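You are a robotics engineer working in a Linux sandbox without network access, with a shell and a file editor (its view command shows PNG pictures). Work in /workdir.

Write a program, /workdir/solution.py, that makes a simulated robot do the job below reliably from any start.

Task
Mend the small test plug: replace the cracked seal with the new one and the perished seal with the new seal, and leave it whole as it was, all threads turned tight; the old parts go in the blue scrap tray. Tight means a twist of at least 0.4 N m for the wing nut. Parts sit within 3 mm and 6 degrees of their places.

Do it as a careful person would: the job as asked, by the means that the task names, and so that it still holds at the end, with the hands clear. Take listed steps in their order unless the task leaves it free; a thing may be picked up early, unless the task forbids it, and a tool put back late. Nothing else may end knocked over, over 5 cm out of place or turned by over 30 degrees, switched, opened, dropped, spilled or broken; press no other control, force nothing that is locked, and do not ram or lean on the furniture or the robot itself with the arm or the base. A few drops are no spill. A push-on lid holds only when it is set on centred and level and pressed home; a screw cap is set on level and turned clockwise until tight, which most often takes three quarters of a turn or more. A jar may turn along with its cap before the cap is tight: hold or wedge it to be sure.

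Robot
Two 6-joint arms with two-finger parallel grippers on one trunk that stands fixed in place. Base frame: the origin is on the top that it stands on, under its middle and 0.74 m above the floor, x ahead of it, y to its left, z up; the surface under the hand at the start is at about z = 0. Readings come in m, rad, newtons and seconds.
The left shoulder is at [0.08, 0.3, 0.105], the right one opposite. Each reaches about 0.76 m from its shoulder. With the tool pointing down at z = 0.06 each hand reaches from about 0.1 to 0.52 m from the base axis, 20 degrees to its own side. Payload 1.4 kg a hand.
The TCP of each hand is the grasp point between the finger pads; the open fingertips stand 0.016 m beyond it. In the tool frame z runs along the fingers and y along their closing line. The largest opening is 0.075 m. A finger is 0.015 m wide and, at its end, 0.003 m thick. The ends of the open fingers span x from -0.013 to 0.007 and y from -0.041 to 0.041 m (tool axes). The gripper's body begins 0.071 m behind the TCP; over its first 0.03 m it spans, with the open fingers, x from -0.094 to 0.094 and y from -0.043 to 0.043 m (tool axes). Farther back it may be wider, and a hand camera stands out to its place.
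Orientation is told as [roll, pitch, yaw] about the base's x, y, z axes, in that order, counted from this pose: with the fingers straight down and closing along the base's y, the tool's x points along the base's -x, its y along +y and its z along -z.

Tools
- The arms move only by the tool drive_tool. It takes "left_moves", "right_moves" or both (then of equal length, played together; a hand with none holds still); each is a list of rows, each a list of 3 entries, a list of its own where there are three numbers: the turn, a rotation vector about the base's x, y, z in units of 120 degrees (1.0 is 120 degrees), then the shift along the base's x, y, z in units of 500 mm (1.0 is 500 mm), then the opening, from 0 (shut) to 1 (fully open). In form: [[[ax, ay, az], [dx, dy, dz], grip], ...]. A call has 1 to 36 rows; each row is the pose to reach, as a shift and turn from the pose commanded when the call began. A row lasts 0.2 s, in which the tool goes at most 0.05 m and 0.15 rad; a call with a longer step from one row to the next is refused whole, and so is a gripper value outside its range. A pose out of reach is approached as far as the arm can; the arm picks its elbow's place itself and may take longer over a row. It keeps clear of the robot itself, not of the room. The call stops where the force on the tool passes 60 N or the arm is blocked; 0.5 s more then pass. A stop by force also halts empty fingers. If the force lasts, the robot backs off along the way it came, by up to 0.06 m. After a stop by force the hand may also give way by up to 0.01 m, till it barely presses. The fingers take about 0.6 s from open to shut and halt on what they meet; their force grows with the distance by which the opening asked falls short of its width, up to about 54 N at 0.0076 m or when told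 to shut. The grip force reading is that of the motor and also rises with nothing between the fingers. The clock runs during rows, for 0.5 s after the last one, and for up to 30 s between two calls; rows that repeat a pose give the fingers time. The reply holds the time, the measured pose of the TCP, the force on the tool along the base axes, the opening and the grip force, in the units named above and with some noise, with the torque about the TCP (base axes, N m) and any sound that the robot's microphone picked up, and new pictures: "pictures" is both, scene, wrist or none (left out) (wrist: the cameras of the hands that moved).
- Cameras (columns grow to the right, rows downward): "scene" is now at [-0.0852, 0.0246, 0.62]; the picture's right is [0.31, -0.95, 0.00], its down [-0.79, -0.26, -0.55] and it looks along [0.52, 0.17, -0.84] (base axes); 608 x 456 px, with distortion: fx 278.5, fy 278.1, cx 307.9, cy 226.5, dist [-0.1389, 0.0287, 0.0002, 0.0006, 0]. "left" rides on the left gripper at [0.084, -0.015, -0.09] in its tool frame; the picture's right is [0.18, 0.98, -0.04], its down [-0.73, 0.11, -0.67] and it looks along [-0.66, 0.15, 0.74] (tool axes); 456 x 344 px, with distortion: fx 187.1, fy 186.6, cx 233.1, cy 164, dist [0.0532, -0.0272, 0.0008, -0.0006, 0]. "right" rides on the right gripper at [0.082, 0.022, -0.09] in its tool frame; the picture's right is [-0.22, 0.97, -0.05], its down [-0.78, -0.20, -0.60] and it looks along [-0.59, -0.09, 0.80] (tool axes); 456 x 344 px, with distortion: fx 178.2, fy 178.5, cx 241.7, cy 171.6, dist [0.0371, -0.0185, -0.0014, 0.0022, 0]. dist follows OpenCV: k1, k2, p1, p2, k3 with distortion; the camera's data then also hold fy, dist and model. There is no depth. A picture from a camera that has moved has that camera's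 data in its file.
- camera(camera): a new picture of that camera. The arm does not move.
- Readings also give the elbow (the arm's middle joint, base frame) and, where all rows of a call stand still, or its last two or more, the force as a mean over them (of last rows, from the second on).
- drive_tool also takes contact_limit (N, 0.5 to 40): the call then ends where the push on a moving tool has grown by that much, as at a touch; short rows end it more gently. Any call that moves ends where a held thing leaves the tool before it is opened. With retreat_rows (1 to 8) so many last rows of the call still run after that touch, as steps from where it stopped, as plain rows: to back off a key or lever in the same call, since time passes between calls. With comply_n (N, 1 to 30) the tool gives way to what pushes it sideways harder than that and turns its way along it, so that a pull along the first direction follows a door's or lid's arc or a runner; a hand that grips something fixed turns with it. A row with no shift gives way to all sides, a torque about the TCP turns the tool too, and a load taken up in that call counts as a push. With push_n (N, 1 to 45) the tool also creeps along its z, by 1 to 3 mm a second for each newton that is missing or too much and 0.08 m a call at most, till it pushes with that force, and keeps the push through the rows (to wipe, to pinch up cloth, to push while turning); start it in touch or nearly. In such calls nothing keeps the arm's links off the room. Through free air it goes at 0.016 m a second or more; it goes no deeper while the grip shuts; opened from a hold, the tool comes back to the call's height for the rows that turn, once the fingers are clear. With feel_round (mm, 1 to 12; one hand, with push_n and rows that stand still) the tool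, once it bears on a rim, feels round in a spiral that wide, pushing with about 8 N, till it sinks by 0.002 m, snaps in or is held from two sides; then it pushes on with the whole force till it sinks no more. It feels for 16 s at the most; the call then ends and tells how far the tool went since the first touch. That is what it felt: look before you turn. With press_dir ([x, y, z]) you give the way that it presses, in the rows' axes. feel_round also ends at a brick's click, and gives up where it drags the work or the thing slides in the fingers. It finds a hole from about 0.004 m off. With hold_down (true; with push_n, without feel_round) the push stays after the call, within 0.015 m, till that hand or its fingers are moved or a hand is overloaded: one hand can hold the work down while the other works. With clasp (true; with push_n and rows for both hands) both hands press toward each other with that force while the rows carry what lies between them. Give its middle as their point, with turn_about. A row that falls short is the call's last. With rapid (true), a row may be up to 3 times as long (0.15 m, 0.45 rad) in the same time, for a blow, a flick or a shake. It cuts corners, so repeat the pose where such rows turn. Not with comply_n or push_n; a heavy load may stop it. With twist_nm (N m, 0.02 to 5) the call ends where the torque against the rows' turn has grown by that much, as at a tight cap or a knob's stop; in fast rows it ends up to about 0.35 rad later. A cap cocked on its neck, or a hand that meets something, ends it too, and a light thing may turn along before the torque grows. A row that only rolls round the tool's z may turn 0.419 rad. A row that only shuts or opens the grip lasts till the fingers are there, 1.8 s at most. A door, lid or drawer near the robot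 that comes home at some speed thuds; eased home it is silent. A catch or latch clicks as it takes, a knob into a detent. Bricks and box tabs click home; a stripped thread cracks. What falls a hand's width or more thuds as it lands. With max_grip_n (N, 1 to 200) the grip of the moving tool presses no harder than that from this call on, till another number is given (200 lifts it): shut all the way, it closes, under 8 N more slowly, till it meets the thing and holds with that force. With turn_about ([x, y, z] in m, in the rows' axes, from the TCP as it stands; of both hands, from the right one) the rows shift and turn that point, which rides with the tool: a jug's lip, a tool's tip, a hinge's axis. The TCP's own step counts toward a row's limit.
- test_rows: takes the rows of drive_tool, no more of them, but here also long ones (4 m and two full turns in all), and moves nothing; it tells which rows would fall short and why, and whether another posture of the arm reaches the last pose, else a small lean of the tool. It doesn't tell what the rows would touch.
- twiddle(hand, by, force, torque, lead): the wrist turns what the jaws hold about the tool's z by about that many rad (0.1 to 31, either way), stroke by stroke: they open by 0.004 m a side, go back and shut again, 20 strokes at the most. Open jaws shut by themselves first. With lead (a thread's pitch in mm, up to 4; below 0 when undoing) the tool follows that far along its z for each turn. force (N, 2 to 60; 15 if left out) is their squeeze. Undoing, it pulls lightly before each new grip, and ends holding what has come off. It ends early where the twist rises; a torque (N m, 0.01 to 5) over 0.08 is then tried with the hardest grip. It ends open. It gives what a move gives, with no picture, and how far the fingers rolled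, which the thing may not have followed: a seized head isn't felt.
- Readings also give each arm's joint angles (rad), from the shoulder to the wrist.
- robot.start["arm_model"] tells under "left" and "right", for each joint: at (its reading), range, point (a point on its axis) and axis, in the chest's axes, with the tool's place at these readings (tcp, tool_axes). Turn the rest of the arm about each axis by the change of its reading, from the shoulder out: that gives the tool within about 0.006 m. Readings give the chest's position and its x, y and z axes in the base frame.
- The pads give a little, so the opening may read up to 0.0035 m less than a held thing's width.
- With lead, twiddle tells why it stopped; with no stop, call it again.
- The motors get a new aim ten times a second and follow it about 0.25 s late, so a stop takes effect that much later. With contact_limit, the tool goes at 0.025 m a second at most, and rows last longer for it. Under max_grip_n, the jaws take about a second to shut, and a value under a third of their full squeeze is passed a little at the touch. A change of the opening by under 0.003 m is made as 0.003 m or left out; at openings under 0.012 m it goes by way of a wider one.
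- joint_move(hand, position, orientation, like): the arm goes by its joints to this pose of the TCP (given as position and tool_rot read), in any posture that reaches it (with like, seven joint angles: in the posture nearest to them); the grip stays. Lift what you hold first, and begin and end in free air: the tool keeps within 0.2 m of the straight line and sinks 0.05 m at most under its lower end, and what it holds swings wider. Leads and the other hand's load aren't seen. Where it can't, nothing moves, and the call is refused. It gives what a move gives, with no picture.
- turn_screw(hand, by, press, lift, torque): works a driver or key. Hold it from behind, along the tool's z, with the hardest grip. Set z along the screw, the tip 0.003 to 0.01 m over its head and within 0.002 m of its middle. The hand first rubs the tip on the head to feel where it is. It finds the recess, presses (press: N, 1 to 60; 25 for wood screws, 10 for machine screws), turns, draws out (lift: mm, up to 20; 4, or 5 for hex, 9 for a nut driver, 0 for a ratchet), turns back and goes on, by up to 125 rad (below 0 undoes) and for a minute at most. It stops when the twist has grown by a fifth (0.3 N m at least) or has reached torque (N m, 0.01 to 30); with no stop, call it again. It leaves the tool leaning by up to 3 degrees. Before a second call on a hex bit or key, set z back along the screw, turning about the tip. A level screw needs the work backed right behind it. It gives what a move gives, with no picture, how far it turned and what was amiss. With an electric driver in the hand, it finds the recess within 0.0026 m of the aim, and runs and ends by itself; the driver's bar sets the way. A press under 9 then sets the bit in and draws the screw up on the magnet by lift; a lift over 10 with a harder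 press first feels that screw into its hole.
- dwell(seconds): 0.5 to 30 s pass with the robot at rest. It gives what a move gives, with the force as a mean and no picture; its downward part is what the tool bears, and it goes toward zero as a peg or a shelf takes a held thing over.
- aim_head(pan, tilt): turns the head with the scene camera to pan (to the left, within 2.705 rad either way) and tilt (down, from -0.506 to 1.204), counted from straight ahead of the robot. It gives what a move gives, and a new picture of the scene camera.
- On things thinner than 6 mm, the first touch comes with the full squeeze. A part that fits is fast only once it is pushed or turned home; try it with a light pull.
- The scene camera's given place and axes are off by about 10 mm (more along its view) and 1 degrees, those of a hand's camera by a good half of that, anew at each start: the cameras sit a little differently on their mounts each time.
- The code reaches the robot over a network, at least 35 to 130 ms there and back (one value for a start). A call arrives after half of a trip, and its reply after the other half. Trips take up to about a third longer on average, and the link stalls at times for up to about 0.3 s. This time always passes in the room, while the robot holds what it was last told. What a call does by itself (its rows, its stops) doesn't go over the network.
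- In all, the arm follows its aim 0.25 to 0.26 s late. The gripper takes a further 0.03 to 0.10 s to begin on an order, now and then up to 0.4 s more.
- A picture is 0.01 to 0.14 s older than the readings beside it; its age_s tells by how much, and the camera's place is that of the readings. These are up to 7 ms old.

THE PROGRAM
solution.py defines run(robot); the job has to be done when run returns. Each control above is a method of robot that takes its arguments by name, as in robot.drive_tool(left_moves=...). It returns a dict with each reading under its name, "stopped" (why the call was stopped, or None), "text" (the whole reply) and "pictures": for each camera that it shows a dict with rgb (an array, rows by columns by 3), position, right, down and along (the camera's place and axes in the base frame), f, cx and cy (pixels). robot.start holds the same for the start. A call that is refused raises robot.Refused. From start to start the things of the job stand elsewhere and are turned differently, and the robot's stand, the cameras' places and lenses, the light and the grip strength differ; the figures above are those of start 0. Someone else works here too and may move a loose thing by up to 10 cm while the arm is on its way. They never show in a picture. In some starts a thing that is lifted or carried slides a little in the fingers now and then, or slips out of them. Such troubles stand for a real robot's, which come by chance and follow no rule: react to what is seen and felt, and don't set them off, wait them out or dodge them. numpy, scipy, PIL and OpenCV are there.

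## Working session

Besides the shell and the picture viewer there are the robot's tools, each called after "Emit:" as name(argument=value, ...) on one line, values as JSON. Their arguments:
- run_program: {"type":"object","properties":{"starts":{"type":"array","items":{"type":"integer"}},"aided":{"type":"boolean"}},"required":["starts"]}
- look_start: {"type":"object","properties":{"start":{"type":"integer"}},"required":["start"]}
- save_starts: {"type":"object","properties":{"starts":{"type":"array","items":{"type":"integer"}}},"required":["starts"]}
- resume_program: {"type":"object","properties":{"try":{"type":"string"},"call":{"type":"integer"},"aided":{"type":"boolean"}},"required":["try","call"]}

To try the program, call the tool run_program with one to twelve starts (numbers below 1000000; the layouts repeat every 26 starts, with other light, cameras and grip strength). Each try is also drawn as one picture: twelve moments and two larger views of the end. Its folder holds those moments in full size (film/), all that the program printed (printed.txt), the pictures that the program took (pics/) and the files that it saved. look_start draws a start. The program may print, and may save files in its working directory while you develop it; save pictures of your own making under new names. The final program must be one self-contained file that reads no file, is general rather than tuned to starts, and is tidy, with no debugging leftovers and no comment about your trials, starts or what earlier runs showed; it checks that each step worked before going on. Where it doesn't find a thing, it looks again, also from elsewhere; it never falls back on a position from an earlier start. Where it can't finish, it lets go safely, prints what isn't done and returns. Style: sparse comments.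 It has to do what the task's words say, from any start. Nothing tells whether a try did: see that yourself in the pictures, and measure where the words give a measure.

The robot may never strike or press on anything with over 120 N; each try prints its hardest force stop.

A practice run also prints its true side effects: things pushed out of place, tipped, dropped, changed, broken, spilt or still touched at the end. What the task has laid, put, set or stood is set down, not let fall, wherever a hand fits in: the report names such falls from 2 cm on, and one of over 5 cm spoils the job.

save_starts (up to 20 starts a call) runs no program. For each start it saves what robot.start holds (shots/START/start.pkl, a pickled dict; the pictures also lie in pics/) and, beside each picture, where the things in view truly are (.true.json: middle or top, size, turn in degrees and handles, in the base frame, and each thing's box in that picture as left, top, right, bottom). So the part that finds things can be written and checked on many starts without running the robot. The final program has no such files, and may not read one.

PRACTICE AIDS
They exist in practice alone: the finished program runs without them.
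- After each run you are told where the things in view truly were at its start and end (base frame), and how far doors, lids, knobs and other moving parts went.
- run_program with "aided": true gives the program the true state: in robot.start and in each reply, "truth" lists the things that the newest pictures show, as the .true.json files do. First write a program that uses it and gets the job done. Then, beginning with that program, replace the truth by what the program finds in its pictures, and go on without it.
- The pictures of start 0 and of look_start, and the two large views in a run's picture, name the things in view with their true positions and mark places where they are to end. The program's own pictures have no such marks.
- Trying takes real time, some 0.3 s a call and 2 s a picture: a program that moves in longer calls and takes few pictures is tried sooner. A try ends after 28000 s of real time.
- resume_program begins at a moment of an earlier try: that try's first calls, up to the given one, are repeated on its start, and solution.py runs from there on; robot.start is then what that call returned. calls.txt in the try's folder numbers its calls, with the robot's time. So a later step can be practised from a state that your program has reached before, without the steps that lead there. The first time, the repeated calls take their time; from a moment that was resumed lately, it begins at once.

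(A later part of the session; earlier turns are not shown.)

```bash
        view.hidden = robot_mask(view, [arm.links() for arm in self.arms])
        return view

    def survey(self, target=None):
        """Calibrates the arm from views of bare wood, then from views round a target, which it returns."""
        arm, bench = self.arm, self.bench
        bare = cv2.blur(bench.wood.astype(np.float32), (41, 41)) + np.minimum(bench.from_tall - 0.1, 0) * 5
        bare -= 3 * np.abs(arm.radius(bench.GRID) - 0.27) + 0.5 * np.abs(bench.GRID[..., 1] - 0.7 * arm.chain.foot[1])
        bare[bench.near(bench.plug, 0.18) | (bench.GRID[..., 0] < 0.15) | (arm.radius(bench.GRID) < 0.23)] = -9
        spot = bench.GRID.reshape(-1, 3)[bare.argmax()]
        for z in (0.18, 0.125, 0.065):
            self.look_from(spot + UP * z)
        centre, z = (spot, 0.15) if target is None else (target, 0.18)
        radius, azimuth = arm.radius(centre), arm.azimuth(centre)
        views = [self.look_from(arm.polar(max(radius - back, 0.19), azimuth, z), roll)
                 for back, roll in ((0.06, 0.0), (0.02, 0.8), (0.01, 1.5), (0.01, 0.0), (0.02, -0.8), (0.01, -1.5))]
        arm.survey.settle()
        dbg("survey", arm.name, spot, arm.survey.x * np.r_[[1e3] * 3, [57.3] * 9, 1e3, 57.3, 57.3], [v.agreed for v in arm.survey.views], len(arm.survey.tips))
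        return views

    # Finding

    def sight(self, view, part, half):
        """The likeliest pose of a loose part in a view, and the doubt about it."""
        near = part.pose.p * [1, 1, 0] if part.pose else np.array([0.3, 0.0, 0.0])
        if part.kind == "nut":
            places = [p for p in red_things(view, 0.015) if norm(p - near) < 1.4 * half]
            found = [(*fit_nut([view], Pose(p=p * [1, 1, 0]), self.scale, [0.003, 0.003, 0, 0, 0, 0.1]), "nut")
                     for p in sorted(places, key=lambda p: norm(p - near))[:4]]
        else:
            rings = Rings(view)
            found = [(pose, score, rings.kind(pose, part))
                     for pose, score in rings.search(near, half, part, 8 if half < 0.2 else 20)]
        best = None, np.inf
        for pose, score, kind in found:
            taken = any(o is not part and o.pose and not o.fitted and norm((o.pose.p - pose.p)[:2]) < 0.035
                        for o in self.parts)
            on_plug = hull_mask(view.rgb.shape, view.pixels(self.bench.plug * [1, 1, 0] + np.vstack(
                [circle(0.02, 0.02), circle(0.02, 0.105 * self.scale)])))
            if score < 0.42 or taken or sample(on_plug, view.pixels(pose.p[None] + UP * 0.01))[0] > 0.5:
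                continue
            wood = sample(wood_mask(view) | view.hidden, view.pixels(pose(circle(0.045)))).mean()
            doubt = 2 * max(0.6 - score, 0) + 0.3 * max(0.5 - wood, 0) + 0.25 * (kind != part.kind)
            doubt += 0.3 * (self.bench.at(self.bench.from_tall, pose.p) < -0.03)
            if part.pose:
                doubt += norm(pose.p - near) - 0.25 * (norm(pose.p - near) < 0.006)
            dbg("   sight", part.name, pose.p * 1e3, score, kind, float(wood), float(doubt))
            if doubt < best[1]:
                best = pose, doubt
        return best

    def outlooks(self, near=None):
        """Views from more and more places."""
        if near is not None and self.arm.radius(near) < 0.5:
            for roll in (0.0, 1.2, -1.2):
                radius = np.clip(self.arm.radius(near), 0.22, 0.42)
                yield self.look_from(self.arm.polar(radius, self.arm.azimuth(near), 0.175), roll)
        self.rest()
        yield self.scene()
        for arm in sorted(self.arms, key=lambda arm: arm is not self.arm)[:1 if self.held else 2]:
            for radius, turn in ((0.24, 0.0), (0.24, 0.9), (0.38, 0.9), (0.4, 0.45), (0.4, 0.0), (0.35, -0.45)):
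                point = arm.polar(radius, -turn * np.sign(arm.chain.foot[1]), 0.175)
                if self.bench.at(self.bench.from_tall, point) > 0.04:
                    self.use(arm)
                    yield self.look_from(point)
        self.rest()
        yield self.scene(0.6)
        yield self.scene(-0.5)

    def search(self, part):
        best = None, 0.5
        for view in self.outlooks(part.pose.p if part.pose else None):
            best = min(best, self.sight(view, part, 0.5), key=lambda sighting: sighting[1])
            if best[1] < 0.24:
                break
        if best[0] is None:
            raise Trouble(f"the {part.name} can't be found")
        part.pose = best[0]

    # Gripping

    def plan_grip(self, arm, part, tilts):
        """The best way for an arm to grip a loose part: its cost, the tool's pose and its tilt."""
        foot, azimuth = part.pose.p, arm.azimuth(part.pose.p)
        rolls = np.arange(-2.0, 2.01, 0.4)
        if part.kind == "nut":
            roll = wrap(np.arctan2(part.pose.R[1, 0], part.pose.R[0, 0]) - azimuth, np.pi)
            rolls = [roll, roll - np.pi * np.sign(roll)]
        options = []
        for tilt in tilts:
            for roll in rolls:
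                pose = grasp(foot + UP * (0.0015 + tip_depth(tilt)), azimuth + roll, tilt)
                hard, soft = np.min(self.clearance([pose, raised(pose, 0.04)], 0.068, part), 1)
                cost = 0.15 * abs(roll) + 0.5 * abs(tilt) + 40 * max(0.02 - hard, 0) + 20 * max(0.02 - soft, 0)
                options.append((cost + 2 * (hard < 0.003), pose, tilt))
        for cost, pose, tilt in sorted(options, key=lambda option: option[0]) if arm.radius(foot) < 0.66 else []:
            if max(arm.beyond(pose), arm.beyond(raised(pose, 0.025))) <= 0 and arm.admits(pose):
                return cost + 3 * max(arm.radius(foot) - 0.45, 0), pose, tilt
        return np.inf, None, None

    def close_on(self, part, pose):
        """Grips the part that lies at a pose between the fingers."""
        arm = self.arm
        if part.soft:
            arm.grip(2 * part.radius - part.squash, 20.0)
        else:
            arm.grip(0.0, 30.0)
        view = arm.look(free=False)
        in_hand = view.tool.inv() @ pose
        if part.kind != "nut":
            in_hand = view.tool.inv() @ Pose(rz(heading(view.tool)), pose.p)
        elif in_hand.R[1, 1] < 0:
            in_hand = in_hand @ Pose(rz(np.pi))
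        in_hand.p[1] = 0.0
        self.held, self.in_hand = part, in_hand
        self.looked_in_hand = self.see_held(view, in_hand)
        dbg("   closed", part.name, arm.gap * 1e3, arm.read("finger_force"), in_hand.p * 1e3, self.looked_in_hand.p * 1e3)

    def see_held(self, view, guess):
        """The pose of the held part in the tool's frame."""
        part, steps = self.held, [0.0015, 0.0005, 0.0015, 0, 0.04, 0]
        squash = max(2 * part.radius - view.gap, 0.0) * part.soft
        if part.kind == "nut":
            pose, score = fit_nut([view], view.tool @ guess, self.scale, steps[:5] + [0.04], any_turn=False)
        else:
            rings = Rings(view)
            starts = [guess @ Pose(p=[x, 0, z]) for x, z in ((0, 0), (0, -0.003), (0, -0.006), (0, 0.003), (0, 0.006))]
            pose, score = max((rings.fit(view.tool @ start, part, steps, squash) for start in starts),
                              key=lambda fit: fit[1])
        dbg("   held", part.name, score, (view.tool.inv() @ pose).minus(guess) * np.repeat([1e3, 57.3], 3), view.gap * 1e3, self.arm.read("finger_force"))
        felt = self.arm.read("finger_force") > 1.0 if part.soft else abs(view.gap - 2 * part.radius) < 0.005
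        if not felt and (score < 0.42 or not part.soft):
            self.held, part.pose = None, Pose(p=view.tool(HOLD) * [1, 1, 0])
            raise Slipped(f"the {part.name} isn't in the hand")
        return view.tool.inv() @ pose if score > 0.36 else guess

    def check_held(self):
        """Follows any slide of the held part; returns the view and how far it slid."""
        view = self.arm.look()
        seen = self.see_held(view, self.looked_in_hand)
        marks = circle(0.02, 0.005, 4)
        moved = view.pixels(view.tool(seen(marks))) - view.pixels(view.tool(self.looked_in_hand(marks)))
        slide = np.linalg.norm(moved, axis=1).max() / view.lens.f[0] * norm(view.pose.p - view.tool(HOLD))
        if slide > 0.0012:
            dbg("   SLID", slide * 1e3)
            self.in_hand, self.looked_in_hand = seen @ self.looked_in_hand.inv() @ self.in_hand, seen
        return view, slide

    def holding_at(self, foot, roll=0.0):
        """The tool's pose that holds the part level, with its foot at a point."""
        return Pose(rz(self.arm.azimuth(foot) + roll), foot) @ self.in_hand.inv()

    def rise(self, height):
        self.arm.move(self.arm.leaned(raised(self.arm.pose, height)) or self.arm.pose, 0.01)

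    def let_go(self, pose):
        part = self.held
        self.arm.grip(2 * part.radius + 0.012)
        self.held, part.pose = None, pose

    def pick_up(self, part, arm, tilts):
        """Lifts a loose part, with this arm and one of these tilts if it can; tells whether it could."""
        if part.pose is None:
            self.search(part)
        for _ in range(8):
            holder, (cost, pose, tilt) = arm, self.plan_grip(arm, part, tilts)
            if cost > 1.2:
                for other in self.arms:
                    plan = self.plan_grip(other, part, self.TILTS)
                    if plan[0] + 0.3 < cost:
                        holder, (cost, pose, tilt) = other, plan
            if pose is None:
                raise Trouble(f"the {part.name} is out of reach")
            dbg("pick", part.name, holder.name, part.pose.p * 1e3, cost, tilt, wrap(heading(pose) - holder.azimuth(pose.p)))
            self.use(holder)
            holder.grip(0.068)
            self.travel(raised(pose, 0.045))
            seen, doubt = self.sight(holder.look(), part, 0.14)
            if doubt > 0.24:
                self.search(part)
                continue
            shift, part.pose, before = seen.p - part.pose.p, seen, part.pose
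            turn = wrap(logr(seen.R @ before.R.T)[2], np.pi) * (part.kind == "nut")
            if norm(shift) > 0.012 or abs(turn) > 0.12:
                continue
            pose = grasp(pose(HOLD) + shift, heading(pose) + turn, tilt)
            holder.move(raised(pose, 0.022))
            blocked = holder.move(pose, 0.008, within=0.001)[2] < -0.005
            seen, doubt = self.sight(holder.look(free=False), part, 0.02)
            if not blocked and seen and norm(seen.p - part.pose.p) < 0.004:
                self.close_on(part, seen)
                self.rise(0.04)
                self.check_held()
                return holder is arm and tilt in tilts
            self.rise(0.045)
        raise Trouble(f"the {part.name} can't be gripped")

    def free_spots(self, taker):
        """Bare places where the working arm can leave a part for the taker, the best first."""
        bench = self.bench
        grid, cost = bench.GRID, 60 * np.maximum(0.055 - bench.room, 0) + 15 * np.maximum(0.1 - bench.from_tall, 0)
        away = np.linalg.norm(grid[..., :2] - bench.plug[:2], axis=2)
        cost += 2 * away + 60 * np.maximum(0.135 - away, 0) + 60 * np.maximum(0.075 - bench.from_tray, 0)
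        cost += 30 * np.maximum(0.14 - grid[..., 0], 0)
        for arm in {self.arm, taker}:
            cost += 30 * np.maximum(0.215 - arm.radius(grid), 0) + 15 * np.maximum(arm.radius(grid) - 0.38, 0)
        for part in self.parts:
            if part.pose and not part.fitted and part is not self.held:
                cost += 80 * np.maximum(0.09 - np.linalg.norm(grid[..., :2] - part.pose.p[:2], axis=2), 0)
        for _ in range(12):
            spot = grid.reshape(-1, 3)[cost.argmin()]
            dbg("   spot", spot * 1e3, float(cost.min()))
            cost[bench.near(spot, 0.025)] = np.inf
            yield spot

    def lower(self, foot, roll):
        """Lowers the held part onto a level place under it and lets go, unless something is in the way."""
        self.check_held()
        pose = self.arm.leaned(self.holding_at(foot, roll))
        if pose is None or self.arm.move(pose, 0.006, within=0.0012)[2] < -0.006:
            self.rise(0.03)
            return False
        self.let_go(Pose(rz(self.arm.azimuth(foot) + roll), foot))
        self.rise(0.045)
        return True

    def set_down(self, taker):
        arm, part = self.arm, self.held
        for spot in self.free_spots(taker):
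            for roll in (0.0, 0.8, -0.8):
                pose = self.holding_at(spot, roll)
                if arm.beyond(pose) <= 0 and arm.admits(pose):
                    self.travel(raised(pose, 0.035))
                    if not self.lower(spot, roll):
                        break
                    seen, doubt = self.sight(arm.look(), part, 0.05)
                    if doubt > 0.24:
                        raise Slipped(f"the {part.name} isn't where it was set down")
                    part.pose = seen
                    return
        raise Trouble(f"there is no room for the {part.name}")
E
cat > src/job.py <<'E'
from hands import *


PITCH = 0.002
THREAD_END = 0.1185     # height of the nut's foot where it leaves the thread
TIGHT = 0.7             # N m


class Repair(Hands):
    def __init__(self, robot):
        super().__init__(robot)
        self.main = self.nut = self.tilt = self.rolls = None

    def on_axis(self, z):
        return np.r_[self.bench.plug[:2], z]

    @property
    def azimuth(self):
        return self.main.azimuth(self.bench.plug)

    # Taking stock

    def find_plug(self):
        for arm in self.arms:
            above = arm.polar(max(arm.radius(arm.pose.p) - 0.04, 0.2), self.homes[arm], 0.18)
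            arm.move(arm.leaned(grasp(above, self.homes[arm], 0.0)), 0.03)
            arm.move(self.home(arm), 0.03)
        for pan in (0.1, 0.5, -0.3, 0.9, -0.7):
            view = self.scene(pan)
            self.bench.plug = spot_plug(view)
            if self.bench.plug is not None:
                self.bench.note_tray(view)
                self.bench.note_wood(view)
                self.bench.note_tall(view)
                return view
        raise Trouble("the test plug can't be found")

    def measure_stem(self, views):
        rough = self.bench.plug
        places = [min(found, key=lambda p: norm(p - rough)) for found in (red_things(v, STEM) for v in views) if found]
        if len(places) < 3:
            return None
        guess = Pose(p=np.r_[np.median(places, 0)[:2], 0.105])
        nut, fit = fit_nut(views, guess, 1.0, [0.008, 0.008, 0.005, 0, 0, 0.1])
        best = None, 3.0
        for z in np.arange(0.9, 1.11, 0.04) * STEM:
            bores = [find_bore(view, np.r_[nut.p[:2], z], 0.005)[0] for view in views]
            top, misses = meet([(view.pose.p, bore - view.pose.p) for view, bore in zip(views, bores)])
            agreement = (1 / (1 + (misses / 0.0007) ** 2)).sum() * (norm((top - nut.p)[:2]) < 0.004)
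            if fit > 0.3 and agreement > best[1]:
                best = top, agreement
        dbg("stem", best, nut.p * 1e3, fit)
        return best[0]

    def take_stock(self):
        overview, bench = self.find_plug(), self.bench
        self.arm = self.main = min(self.arms, key=lambda arm: arm.radius(bench.plug))
        top = self.measure_stem(self.survey(bench.plug))
        if top is None:
            top = self.measure_stem(self.survey(bench.plug))
        if top is None:
            raise Trouble("the plug's stem can't be made out")
        overview.pose.p += top - overview.on_level(overview.pixels(bench.plug), top[2])
        self.bench = bench = Bench()
        bench.plug, self.scale = top, top[2] / STEM
        for view in [overview] + self.main.survey.views:
            bench.note_tray(view)
        for view in self.main.survey.views:
            bench.note_wood(view)
        bench.note_tall(overview)

        stack = (("cracked seal", "old seal", 0.06), ("yellow spacer", "spacer", 0.0724),
                 ("perished seal", "old seal", 0.0824), ("pressure plate", "plate", 0.0949), ("wing nut", "nut", 0.1049))
        self.parts = [Part(*row, self.scale) for row in stack]
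        self.nut = self.parts[-1]
        for name, seat in (("lower new seal", 0.06), ("upper new seal", 0.0824)):
            part = Part(name, "new seal", seat, self.scale, fitted=False)
            for view in [overview] + self.main.survey.views[-6:]:
                pose, doubt = self.sight(view, part, 0.5)
                if doubt < 0.12:
                    part.pose = pose
                    break
            else:
                self.search(part)
            self.parts.append(part)
        if bench.tray is None:
            self.find_tray()

        self.use(self.main)
        above = self.on_axis(top[2] + 0.019)
        self.tilt = next((t for t in np.arange(0, 0.6, 0.04) if self.main.beyond(grasp(above, self.azimuth, t)) <= 0), None)
        if self.tilt is None:
            raise Trouble("the plug is out of reach")
        self.rolls = [next(roll for roll in side * np.arange(2.1, -1, -0.05)
                           if self.main.leaned(grasp(self.on_axis(top[2]), self.azimuth + roll + side * 0.04, 0.0), 0.4))
                      for side in (-1, 1)]
        dbg("stock", self.main.name, self.scale, self.tilt, self.rolls, bench.tray)

    def find_tray(self):
        if not any(self.bench.note_tray(view) for view in self.outlooks(self.bench.tray)):
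            raise Trouble("the scrap tray can't be found")

    def follow_stem(self, view):
        """The plug has play in its socket, so its stem is sighted afresh."""
        top, contrast = find_bore(view, self.bench.plug, 0.004)
        dbg("   bore", (top - self.bench.plug) * 1e3, contrast)
        if contrast > 0.2 and norm(top - self.bench.plug) < 0.0035:
            self.bench.plug = self.bench.plug + 0.6 * (top - self.bench.plug)

    def ring_on_stem(self, part):
        """Looks for a ring on top of the stack, at its seat or above; its pose, or None."""
        self.use(self.main)
        top = self.bench.plug[2]
        self.main.grip(SPAN)
        view = self.look_from(self.on_axis(top + 0.018), 0.0, self.tilt)
        self.follow_stem(view)
        shaft = np.vstack([circle(0.0085 * self.scale, z) for z in (part.seat + part.height + 0.004, top)])
        rings = Rings(view, hull_mask(view.rgb.shape, view.pixels(self.on_axis(0.0) + shaft)))
        fits = [rings.fit(Pose(p=self.on_axis(z)), part, [0.0006, 0.0006, 0, 0, 0, 0])
                for z in np.r_[part.seat, part.seat - 0.0112 * self.scale, np.arange(part.seat + 0.005, top, 0.004)]]
        scores = [score - 30 * max(norm((pose.p - self.bench.plug)[:2]) - 0.002, 0) for pose, score in fits]
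        scores[0] += 0.02
        best = int(np.argmax(scores))
        dbg("   on stem", part.name, np.array(scores[:4]), best, rings.kind(fits[best][0], part), (fits[best][0].p - self.bench.plug)[:2] * 1e3)
        return fits[best][0] if best != 1 and scores[best] > 0.4 else None

    # The nut

    def nut_grip(self, z, roll, tilt=0.0):
        pose = self.main.leaned(grasp(self.on_axis(z + 0.0035 + tip_depth(tilt)), self.azimuth + roll, tilt))
        if pose is None:
            raise Slipped("the nut is out of reach")
        return pose

    def see_nut(self, z):
        """The height of the nut on the stem and the roll of the hand that matches its wings; None if it isn't there."""
        view = self.main.look()
        pose, fit = fit_nut([view], Pose(rz(self.azimuth), self.on_axis(z)), self.scale, [0, 0, 0.002, 0, 0, 0.1])
        pose, fit = fit_nut([view], pose, self.scale, [0.0005, 0.0005, 0, 0, 0, 0.03], any_turn=False)
        dbg("   nut", (pose.p - self.on_axis(self.nut.seat)) * 1e3, wrap(logr(pose.R)[2] - self.azimuth, np.pi) * 57.3, fit, truth("wing nut"))
        if fit < 0.3:
            raise Slipped("the wing nut isn't on the stem")
        return max(pose.p[2], self.nut.seat), wrap(logr(pose.R)[2] - self.azimuth, np.pi)

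    def reach_round_nut(self):
        """Brings the open fingers down beside the nut, where they can pass round its wings."""
        self.use(self.main)
        self.main.grip(SPAN)
        self.plug_top = (THREAD_END + 0.032) * self.scale
        self.travel(grasp(self.on_axis(self.plug_top + 0.012), self.azimuth, 0.0))
        self.main.move(self.nut_grip(self.plug_top - 0.003, 0.0), within=0.0015)
        z, _ = self.see_nut(0.112 * self.scale)
        self.main.move(self.nut_grip(z, 0.0), 0.008, within=0.001)
        return self.see_nut(z)

    def sweep(self, z, roll, lead=0.0, tilt=0.0, step=0.13, **options):
        """Rolls the hand round the stem."""
        start = wrap(heading(self.main.pose) - self.azimuth)
        turns = np.linspace(0, roll - start, int(abs(roll - start) / step) + 2)[1:]
        return self.main.follow([self.nut_grip(z + lead * turn / (2 * np.pi), start + turn, tilt) for turn in turns],
                                **options)

    def take_hub(self, z, wings, way, force):
        """Grips the nut's hub with as much of the wrist's travel left as can be, for a turn that way."""
        low, high = self.rolls
        roll = low - 0.15 + (wings - low + 0.15) % np.pi if way > 0 else high + 0.15 - (high + 0.15 - wings) % np.pi
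        roll = np.clip(roll, low, high)
        if self.sweep(z, roll):
            raise Slipped("the hand can't pass round the nut")
        self.main.move(self.nut_grip(z, roll), within=0.001)
        self.main.grip(0.0, force)
        if abs(self.main.gap - 2 * self.nut.radius) > 0.004:
            raise Slipped("the fingers missed the nut's hub")
        return roll

    def release_nut(self, z):
        self.main.grip(SPAN)
        self.main.move(self.nut_grip(z, wrap(heading(self.main.pose) - self.azimuth)), within=0.0015)
        return self.see_nut(z)

    def unscrew(self):
        """Runs the nut to the end of its thread; returns its height there and the roll of its wings."""
        lead, end = PITCH * self.scale, THREAD_END * self.scale
        z, wings = self.reach_round_nut()
        to_go = 2 * np.pi * (max(end - z, 0.0) / lead + 0.5)
        for stroke in range(26):
            start = self.take_hub(z, wings, 1, 200.0 if z < self.nut.seat + 0.001 or stroke == 0 else 22.0)
            last = to_go < 0.5 and start < -1.0
            stop = -0.7 if last else np.pi / 2
            if self.sweep(z, stop, lead):
                raise Slipped("the nut won't turn")
            z, wings = self.release_nut(min(z + lead * (stop - start) / (2 * np.pi), end))
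            to_go = max(to_go - (stop - start), 2 * np.pi * (end - z - 0.002) / lead)
            if last:
                return min(z, end), wings
        raise Trouble("the wing nut doesn't come off")

    def screw_down(self):
        """Runs the nut down until it bears, then twists it tight; tells whether it is."""
        arm, lead = self.main, PITCH * self.scale
        z, wings = self.reach_round_nut()
        bears, heights = False, []
        for _ in range(30):
            start = self.take_hub(z, wings, -1, 200.0 if bears else 22.0)
            if bears:
                tight = self.sweep(z - 0.001, max(start - 0.85, self.rolls[0]), step=0.025, twist_nm=TIGHT)
                dbg("   tighten", start, wrap(heading(arm.pose) - self.azimuth), tight, arm.read("torque"))
                before, (z, wings) = wings, self.release_nut(z)
                if tight and "torque" in tight and abs(wrap(wings - before, np.pi)) < 0.06:
                    return True
                bears = bool(tight)
                continue
            stop = self.sweep(z - 0.0015, -np.pi / 2, lead, twist_nm=0.25)
            dbg("   run", start, wrap(heading(arm.pose) - self.azimuth), stop, arm.read("torque"))
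            z, wings = self.release_nut(max(z - 0.5 * lead, self.nut.seat))
            bears = bool(stop) and z < self.nut.seat + 0.003
            heights.append(z)
            if len(heights) > 5 and z > max(heights[-6] - 0.002, self.nut.seat + 0.003):
                break
        return False

    # Taking apart and putting together

    def lift_off(self, part):
        """Draws the topmost part off the stem."""
        arm, top = self.main, self.bench.plug[2]
        if part is self.nut:
            z, wings = self.unscrew()
            arm.move(self.nut_grip(z, wings, self.tilt), within=0.001)
            self.close_on(part, Pose(rz(self.azimuth + wings), self.on_axis(z)))
            self.sweep(z + 0.002, 0.0, tilt=self.tilt)
        else:
            pose = self.ring_on_stem(part) or Pose(p=self.on_axis(part.seat))
            z = pose.p[2]
            arm.move(grasp(pose.p + UP * (0.0018 + tip_depth(self.tilt)), self.azimuth, self.tilt), within=0.0008)
            self.close_on(part, pose)
        if arm.move(self.holding_at(self.on_axis(min(z + 0.012, top + 0.006))), 0.003)[2] > 0.007:
            arm.move(self.holding_at(self.on_axis(z)))
            self.let_go(None)
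            raise Slipped(f"the {part.name} is still fast")
        arm.move(arm.leaned(self.holding_at(self.on_axis(top + 0.009))), 0.008, within=0.0015)
        self.check_held()
        part.fitted, self.plug_top = False, top

    def lay_aside(self, part):
        if part.fitted:
            self.lift_off(part)
            self.set_down(self.main)
        return True

    def scrap(self, part):
        bench = self.bench
        if not part.fitted and bench.at(bench.from_tray, part.pose.p) < -0.02:
            return True
        arm = self.main if self.main.radius(bench.tray) < 0.48 else min(self.arms, key=lambda a: a.radius(bench.tray) - 0.03 * (a is self.main))
        if part.fitted:
            self.lift_off(part)
        else:
            lean = float(np.clip(3 * (arm.radius(bench.tray) - 0.45), 0, 0.3))
            self.pick_up(part, arm, [lean])
        if self.arm is not arm:
            self.set_down(arm)
            return False
        for _ in range(4):
            radius = np.clip(arm.radius(bench.tray) + 0.01, 0.22, 0.52)
            if not bench.note_tray(self.look_from(arm.polar(radius, arm.azimuth(bench.tray), 0.15))):
                self.find_tray()
            place = self.place_in_tray()
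            if place is None:
                continue
            self.travel(raised(self.holding_at(*place), 0.045))
            if bench.note_tray(arm.look()) and bench.at(bench.from_tray, place[0]) > -0.028:
                continue
            if self.lower(*place):
                self.rise(0.06)
                return self.lies_in_tray(part)
        self.set_down(self.main)
        return False

    def place_in_tray(self):
        """A free place on the tray's floor and a roll of the hand that keeps the fingers off its walls."""
        arm, bench = self.arm, self.bench
        cells = np.argwhere(bench.tray_room[::2, ::2] > min(0.036, bench.tray_room.max() - 0.006)) * 2
        first = not any(p.kind == "old seal" and p is not self.held and not p.fitted for p in self.parts)
        options = []
        for i, j in cells:
            foot = bench.GRID[i, j] + UP * 0.0045
            for roll in (0.0, 0.5, -0.5, 1.0, -1.0):
                hard, _ = self.clearance([self.holding_at(foot, roll)], 0.064)
                cost = 0.2 * abs(roll) + 60 * max(0.012 - hard[0], 0) + 8 * max(arm.radius(foot) - 0.5, 0)
                cost += 10 * max(0.22 - arm.radius(foot), 0) - 6 * first * min(norm(foot - bench.tray), 0.04)
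                options.append((cost, foot, roll))
        for cost, foot, roll in sorted(options, key=lambda option: option[0])[:200:4]:
            pose = arm.leaned(self.holding_at(foot, roll), 0.35)
            if pose and arm.leaned(raised(pose, 0.045)) and arm.admits(pose):
                dbg("   tray", bench.tray * 1e3, foot * 1e3, roll, cost, float(bench.tray_room.max()))
                return foot, roll
        return None

    def lies_in_tray(self, part):
        view = self.arm.look()
        self.bench.note_tray(view)
        found = Rings(view).search(part.pose.p, 0.03, part, 4)
        dbg("   in tray", [(p.p * 1e3, s) for p, s in found[:1]], float(self.bench.at(self.bench.from_tray, part.pose.p)))
        if not found or found[0][1] < 0.4:
            raise Slipped(f"the {part.name} isn't seen in the tray")
        part.pose = found[0][0]
        return self.bench.at(self.bench.from_tray, part.pose.p) < -0.015

    def put_on(self, part):
        arm, top = self.main, self.bench.plug[2]
        if not part.fitted:
            if not self.pick_up(part, arm, [self.tilt]):
                self.set_down(arm)
                return False
            roll = 0.7 if part is self.nut else 0.0
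            self.travel(self.holding_at(self.on_axis(top + 0.012), roll))
            view, _ = self.check_held()
            offset = arm.pose.p - view.tool.p

            def held_at(z):
                pose = arm.leaned(self.holding_at(self.on_axis(z) + offset, roll), 0.15)
                if pose is None:
                    raise Slipped(f"the {part.name} hangs askew")
                return pose

            left = arm.move(held_at(top + 0.003), 0.004, within=0.0006)
            dbg("   over", part.name, offset * 1e3, left * 1e3)
            entry = THREAD_END * self.scale - 0.002 if part is self.nut else top - 0.012
            left = arm.move(held_at(entry), 0.003)
            slide = self.check_held()[1]
            dbg("   entered", left * 1e3, slide * 1e3, truth(part.name), truth("test plug body"))
            if left[2] < -0.007 or slide > 0.004:
                raise Slipped(f"the {part.name} caught on the stem")
            if part is self.nut:
                self.sweep(entry - 0.002, -0.7, PITCH * self.scale, self.tilt)
            else:
                left = arm.move(held_at(part.seat), 0.008, within=0.0015)
                dbg("   down", left * 1e3)
            self.let_go(Pose(p=self.on_axis(0.0)))
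            part.fitted = True
            self.leave_plug()
        return part is self.nut or self.seat(part)

    def seat(self, part):
        """Tells whether a ring lies on its seat; one that hangs on the stem is pushed down."""
        pose = self.ring_on_stem(part)
        if pose is None:
            raise Slipped(f"the {part.name} isn't on the stem")
        if pose.p[2] < part.seat + 0.003:
            return True
        self.main.grip(0.03 * self.scale)
        level = part.seat + part.height + tip_depth(self.tilt) - 0.004
        self.main.move(grasp(self.on_axis(self.bench.plug[2] + 0.018), self.azimuth, self.tilt), within=0.001)
        self.main.follow([grasp(self.on_axis(level), self.azimuth, self.tilt)], pace=0.005, contact_limit=20.0)
        self.leave_plug()
        return False

    def tighten(self, nut):
        if not nut.fitted and not self.put_on(nut):
            return False
        tight = self.screw_down()
        self.leave_plug()
        if not tight:
            self.lay_aside(nut)
        return tight

    def leave_plug(self):
        """Draws the hand straight up if it is round the plug."""
        hold = self.arm.pose(HOLD)
        if norm((hold - self.bench.plug)[:2]) < 0.03:
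            if not self.held:
                self.arm.grip(SPAN)
            nut_on = self.nut.fitted and not self.held
            self.plug_top = (THREAD_END + 0.032) * self.scale if nut_on else self.bench.plug[2]
            self.rise(max(self.plug_top + 0.018 - hold[2], 0.0))

    def recover(self, part):
        """After a failed step: frees the hand and finds out where the part now is."""
        self.leave_plug()
        if self.held:
            self.check_held()
            part.fitted = False
            self.set_down(self.arm)
            return
        self.rise(max(0.06 - self.arm.pose.p[2], 0.0))
        if part is self.nut:
            try:
                self.reach_round_nut()
                part.fitted = True
            except Slipped:
                part.fitted = False
            self.leave_plug()
        else:
            part.fitted = self.ring_on_stem(part) is not None
        if not part.fitted:
            self.search(part)

    def insist(self, step, part):
        failure = None
        for _ in range(10):
            try:
                if failure:
                    self.recover(part)
                    failure = None
                if step(part):
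                    return
            except Slipped as error:
                dbg("SLIPPED", error, truth(part.name))
                failure = error
        raise Trouble(str(failure or f"the {part.name} won't go where it belongs"))

    def steps(self):
        cracked, spacer, perished, plate, nut, lower, upper = self.parts
        return ([(self.scrap if part.soft else self.lay_aside, part) for part in (nut, plate, perished, spacer, cracked)]
                + [(self.put_on, part) for part in (lower, spacer, upper, plate, nut)] + [(self.tighten, nut)])

    def stand_clear(self):
        if self.arm is None:
            return
        try:
            if self.nut:
                self.leave_plug()
            if self.held:
                self.set_down(self.arm)
            self.rest()
        except Trouble as error:
            print(f"The hand could not be drawn back: {error}.")


def run(robot):
    robot = Rec(robot)  # dbg
    repair, left = Repair(robot), None
    try:
        repair.take_stock()
        left = repair.steps()
        while left:
            dbg("STEP", left[0][0].__name__, left[0][1].name)
            repair.insist(*left[0])
            left.pop(0)
        print("The plug is mended and tight, and the old seals are in the scrap tray.")
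    except (Trouble, robot.Refused) as error:
        undone = [f"{step.__name__.replace('_', ' ')} the {part.name}" for step, part in left or []]
        print(f"Stopped: {error}. Not done: {', '.join(undone) or 'the whole repair'}.")
    repair.stand_clear()
E
cat > src/dev.py <<'E'
import pickle as _pk, builtins as _bi
_LOG = open("trace.txt", "w")
_R = []
def dbg(*a):
    with np.printoptions(precision=2, suppress=True, linewidth=250, legacy="1.25"):
        _bi.print(_R[0].n, *[round(float(x), 3) if isinstance(x, (float, np.floating)) else x for x in a], file=_LOG, flush=True)
def truth(name):
    name = "new seal" if "new" in name else name
    return [(t["centre"], t.get("yaw"), t.get("tilt")) for t in _R[0].truth if t["name"] == name and "centre" in t]
class Rec:
    def __init__(s, robot):
        s._r = robot; s._f = open("log.pkl", "wb"); s.n = 0; s.start = robot.start; s.Refused = robot.Refused; s.tag = ""; s.truth = []
        _pk.dump(("start", {}, robot.start, ""), s._f); _R.append(s)
    def __getattr__(s, name):
        def f(**kw):
            out = getattr(s._r, name)(**kw); s.n += 1; s.truth = out.get("truth", s.truth)
            _pk.dump((name, kw, {k: v for k, v in out.items() if k != "arm_model"}, s.tag), s._f); s._f.flush()
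            extra = [l[:200] for l in out["text"].split("\n") if not l.startswith(("left_", "right_", "t:", "chest", "head", "every row", "taken", "left joints allow", "right joints allow"))]
            if extra and name != "camera": dbg("      >>", name, *extra)
            return out
        return f
E
python3 - <<'E'
p='/workdir/src/arm.py';s=open(p).read()
s=s.replace('''def tip_depth''','''def heading(pose):
    return np.arctan2(-pose.R[0, 1], pose.R[1, 1])


def tip_depth''').replace("wrap(np.arctan2(-pose.R[0, 1], pose.R[1, 1]) - azimuth)","wrap(heading(pose) - azimuth)")
open(p,'w').write(s)
E
sed -i 's/scene|job/scene|job|hands/' build.sh; echo './build.sh geo dev survey sight scene arm hands job' > mk.sh; bash mk.sh; python3 -m pyflakes solution.py; wc solution.py; df -h . | tail -1
```

```text
 1730  9492 81263 solution.py
/dev/vda        252G  2.3G   79G   3% /
python3.13: No module named pyflakes
```

Emit:
run_program(starts=[0,1], aided=true)

```text
start 0: the program ran to its end; ended at 1031 s after 671 calls; force stops 0; side effects: none; picture: runs/010_start0/film.png
truly, at the start (base frame, m): new seal middle [0.264, 0.053, 0.007]; yellow spacer middle [0.318, 0.148, 0.082], turned -139.0 degrees; new seal middle [0.204, 0.156, 0.007]; pressure plate middle [0.318, 0.148, 0.105], turned -139.0 degrees; wing nut middle [0.318, 0.148, 0.127], turned -139.0 degrees; cracked seal middle [0.318, 0.148, 0.07]; perished seal middle [0.318, 0.148, 0.093]; blue scrap tray inside top [0.436, 0.279, 0.004], turned -158.0 degrees; blue scrap tray middle [0.436, 0.279, 0.016], turned -158.0 degrees; test plug body middle [0.318, 0.148, 0.081], turned -139.0 degrees; leaflet middle [0.475, -0.131, 0.137], turned -136.0 degrees
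truly, at the end (base frame, m): new seal middle [0.318, 0.148, 0.094]; yellow spacer middle [0.318, 0.148, 0.082], turned -118.0 degrees; new seal middle [0.318, 0.148, 0.07]; pressure plate middle [0.317, 0.148, 0.106], turned -117.0 degrees; wing nut middle [0.318, 0.148, 0.128], turned -56.0 degrees; cracked seal middle [0.485, 0.289, 0.011]; perished seal middle [0.432, 0.266, 0.011]; blue scrap tray inside top [0.441, 0.278, 0.004], turned -159.0 degrees; test plug body middle [0.318, 0.148, 0.081], turned -141.0 degrees; blue scrap tray middle [0.441, 0.278, 0.016], turned -159.0 degrees; leaflet middle [0.475, -0.131, 0.137], turned -136.0 degrees
The plug is mended and tight, and the old seals are in the scrap tray.

start 1: the program ran to its end; ended at 73 s after 62 calls; force stops 0; side effects: none; picture: runs/010_start1/film.png
truly, at the start (base frame, m): new seal middle [0.213, 0.065, 0.007]; yellow spacer middle [0.351, -0.013, 0.082], turned -85.0 degrees; new seal middle [0.264, -0.287, 0.007]; pressure plate middle [0.351, -0.013, 0.106], turned -85.0 degrees; wing nut middle [0.351, -0.013, 0.128], turned -85.0 degrees; cracked seal middle [0.351, -0.013, 0.07]; perished seal middle [0.351, -0.013, 0.094]; blue scrap tray inside top [0.286, 0.266, 0.004], turned -42.0 degrees; blue scrap tray middle [0.286, 0.266, 0.016], turned -42.0 degrees; test plug body middle [0.351, -0.013, 0.081], turned -85.0 degrees; leaflet middle [0.602, 0.013, 0.13], turned -104.0 degrees
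truly, at the end (base frame, m): new seal middle [0.213, 0.065, 0.007]; yellow spacer middle [0.351, -0.013, 0.082], turned -85.0 degrees; new seal middle [0.264, -0.287, 0.007]; pressure plate middle [0.351, -0.013, 0.106], turned -85.0 degrees; wing nut middle [0.351, -0.013, 0.128], turned -85.0 degrees; cracked seal middle [0.351, -0.013, 0.07]; perished seal middle [0.351, -0.013, 0.094]; blue scrap tray inside top [0.286, 0.266, 0.004], turned -42.0 degrees; blue scrap tray middle [0.286, 0.266, 0.016], turned -42.0 degrees; test plug body middle [0.351, -0.013, 0.081], turned -85.0 degrees
Stopped: the plug's stem can't be made out. Not done: the whole repair.
```

```bash
cd /workdir && ls && ls runs | tail -5 && wc -l src/*.py && cat mk.sh build.sh
```

```text
build.sh
mk.sh
pics
runs
shots
solution.py
src
start0
tools
view
009_start20
009_start23
009_start8
010_start0
010_start1
   189 src/arm.py
    76 src/arm0.py
    36 src/base0.py
    21 src/dev.py
    22 src/e1.py
    26 src/e2.py
    17 src/e3.py
    36 src/e4.py
    50 src/e5.py
    36 src/e6.py
    18 src/e7.py
   153 src/geo.py
   349 src/hands.py
   445 src/job.py
    81 src/loc0.py
    85 src/scene.py
    64 src/see0.py
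   215 src/sight.py
   280 src/survey.py
  2199 total
./build.sh geo dev survey sight scene arm hands job
#!/bin/bash
# usage: build.sh file...   (joins src files into solution.py)
cd /workdir/src; for f in "$@"; do grep -v -E '^from (geo|survey|see0|arm0|sight|arm|scene|job|hands) import' $f.py; done > ../solution.py
```

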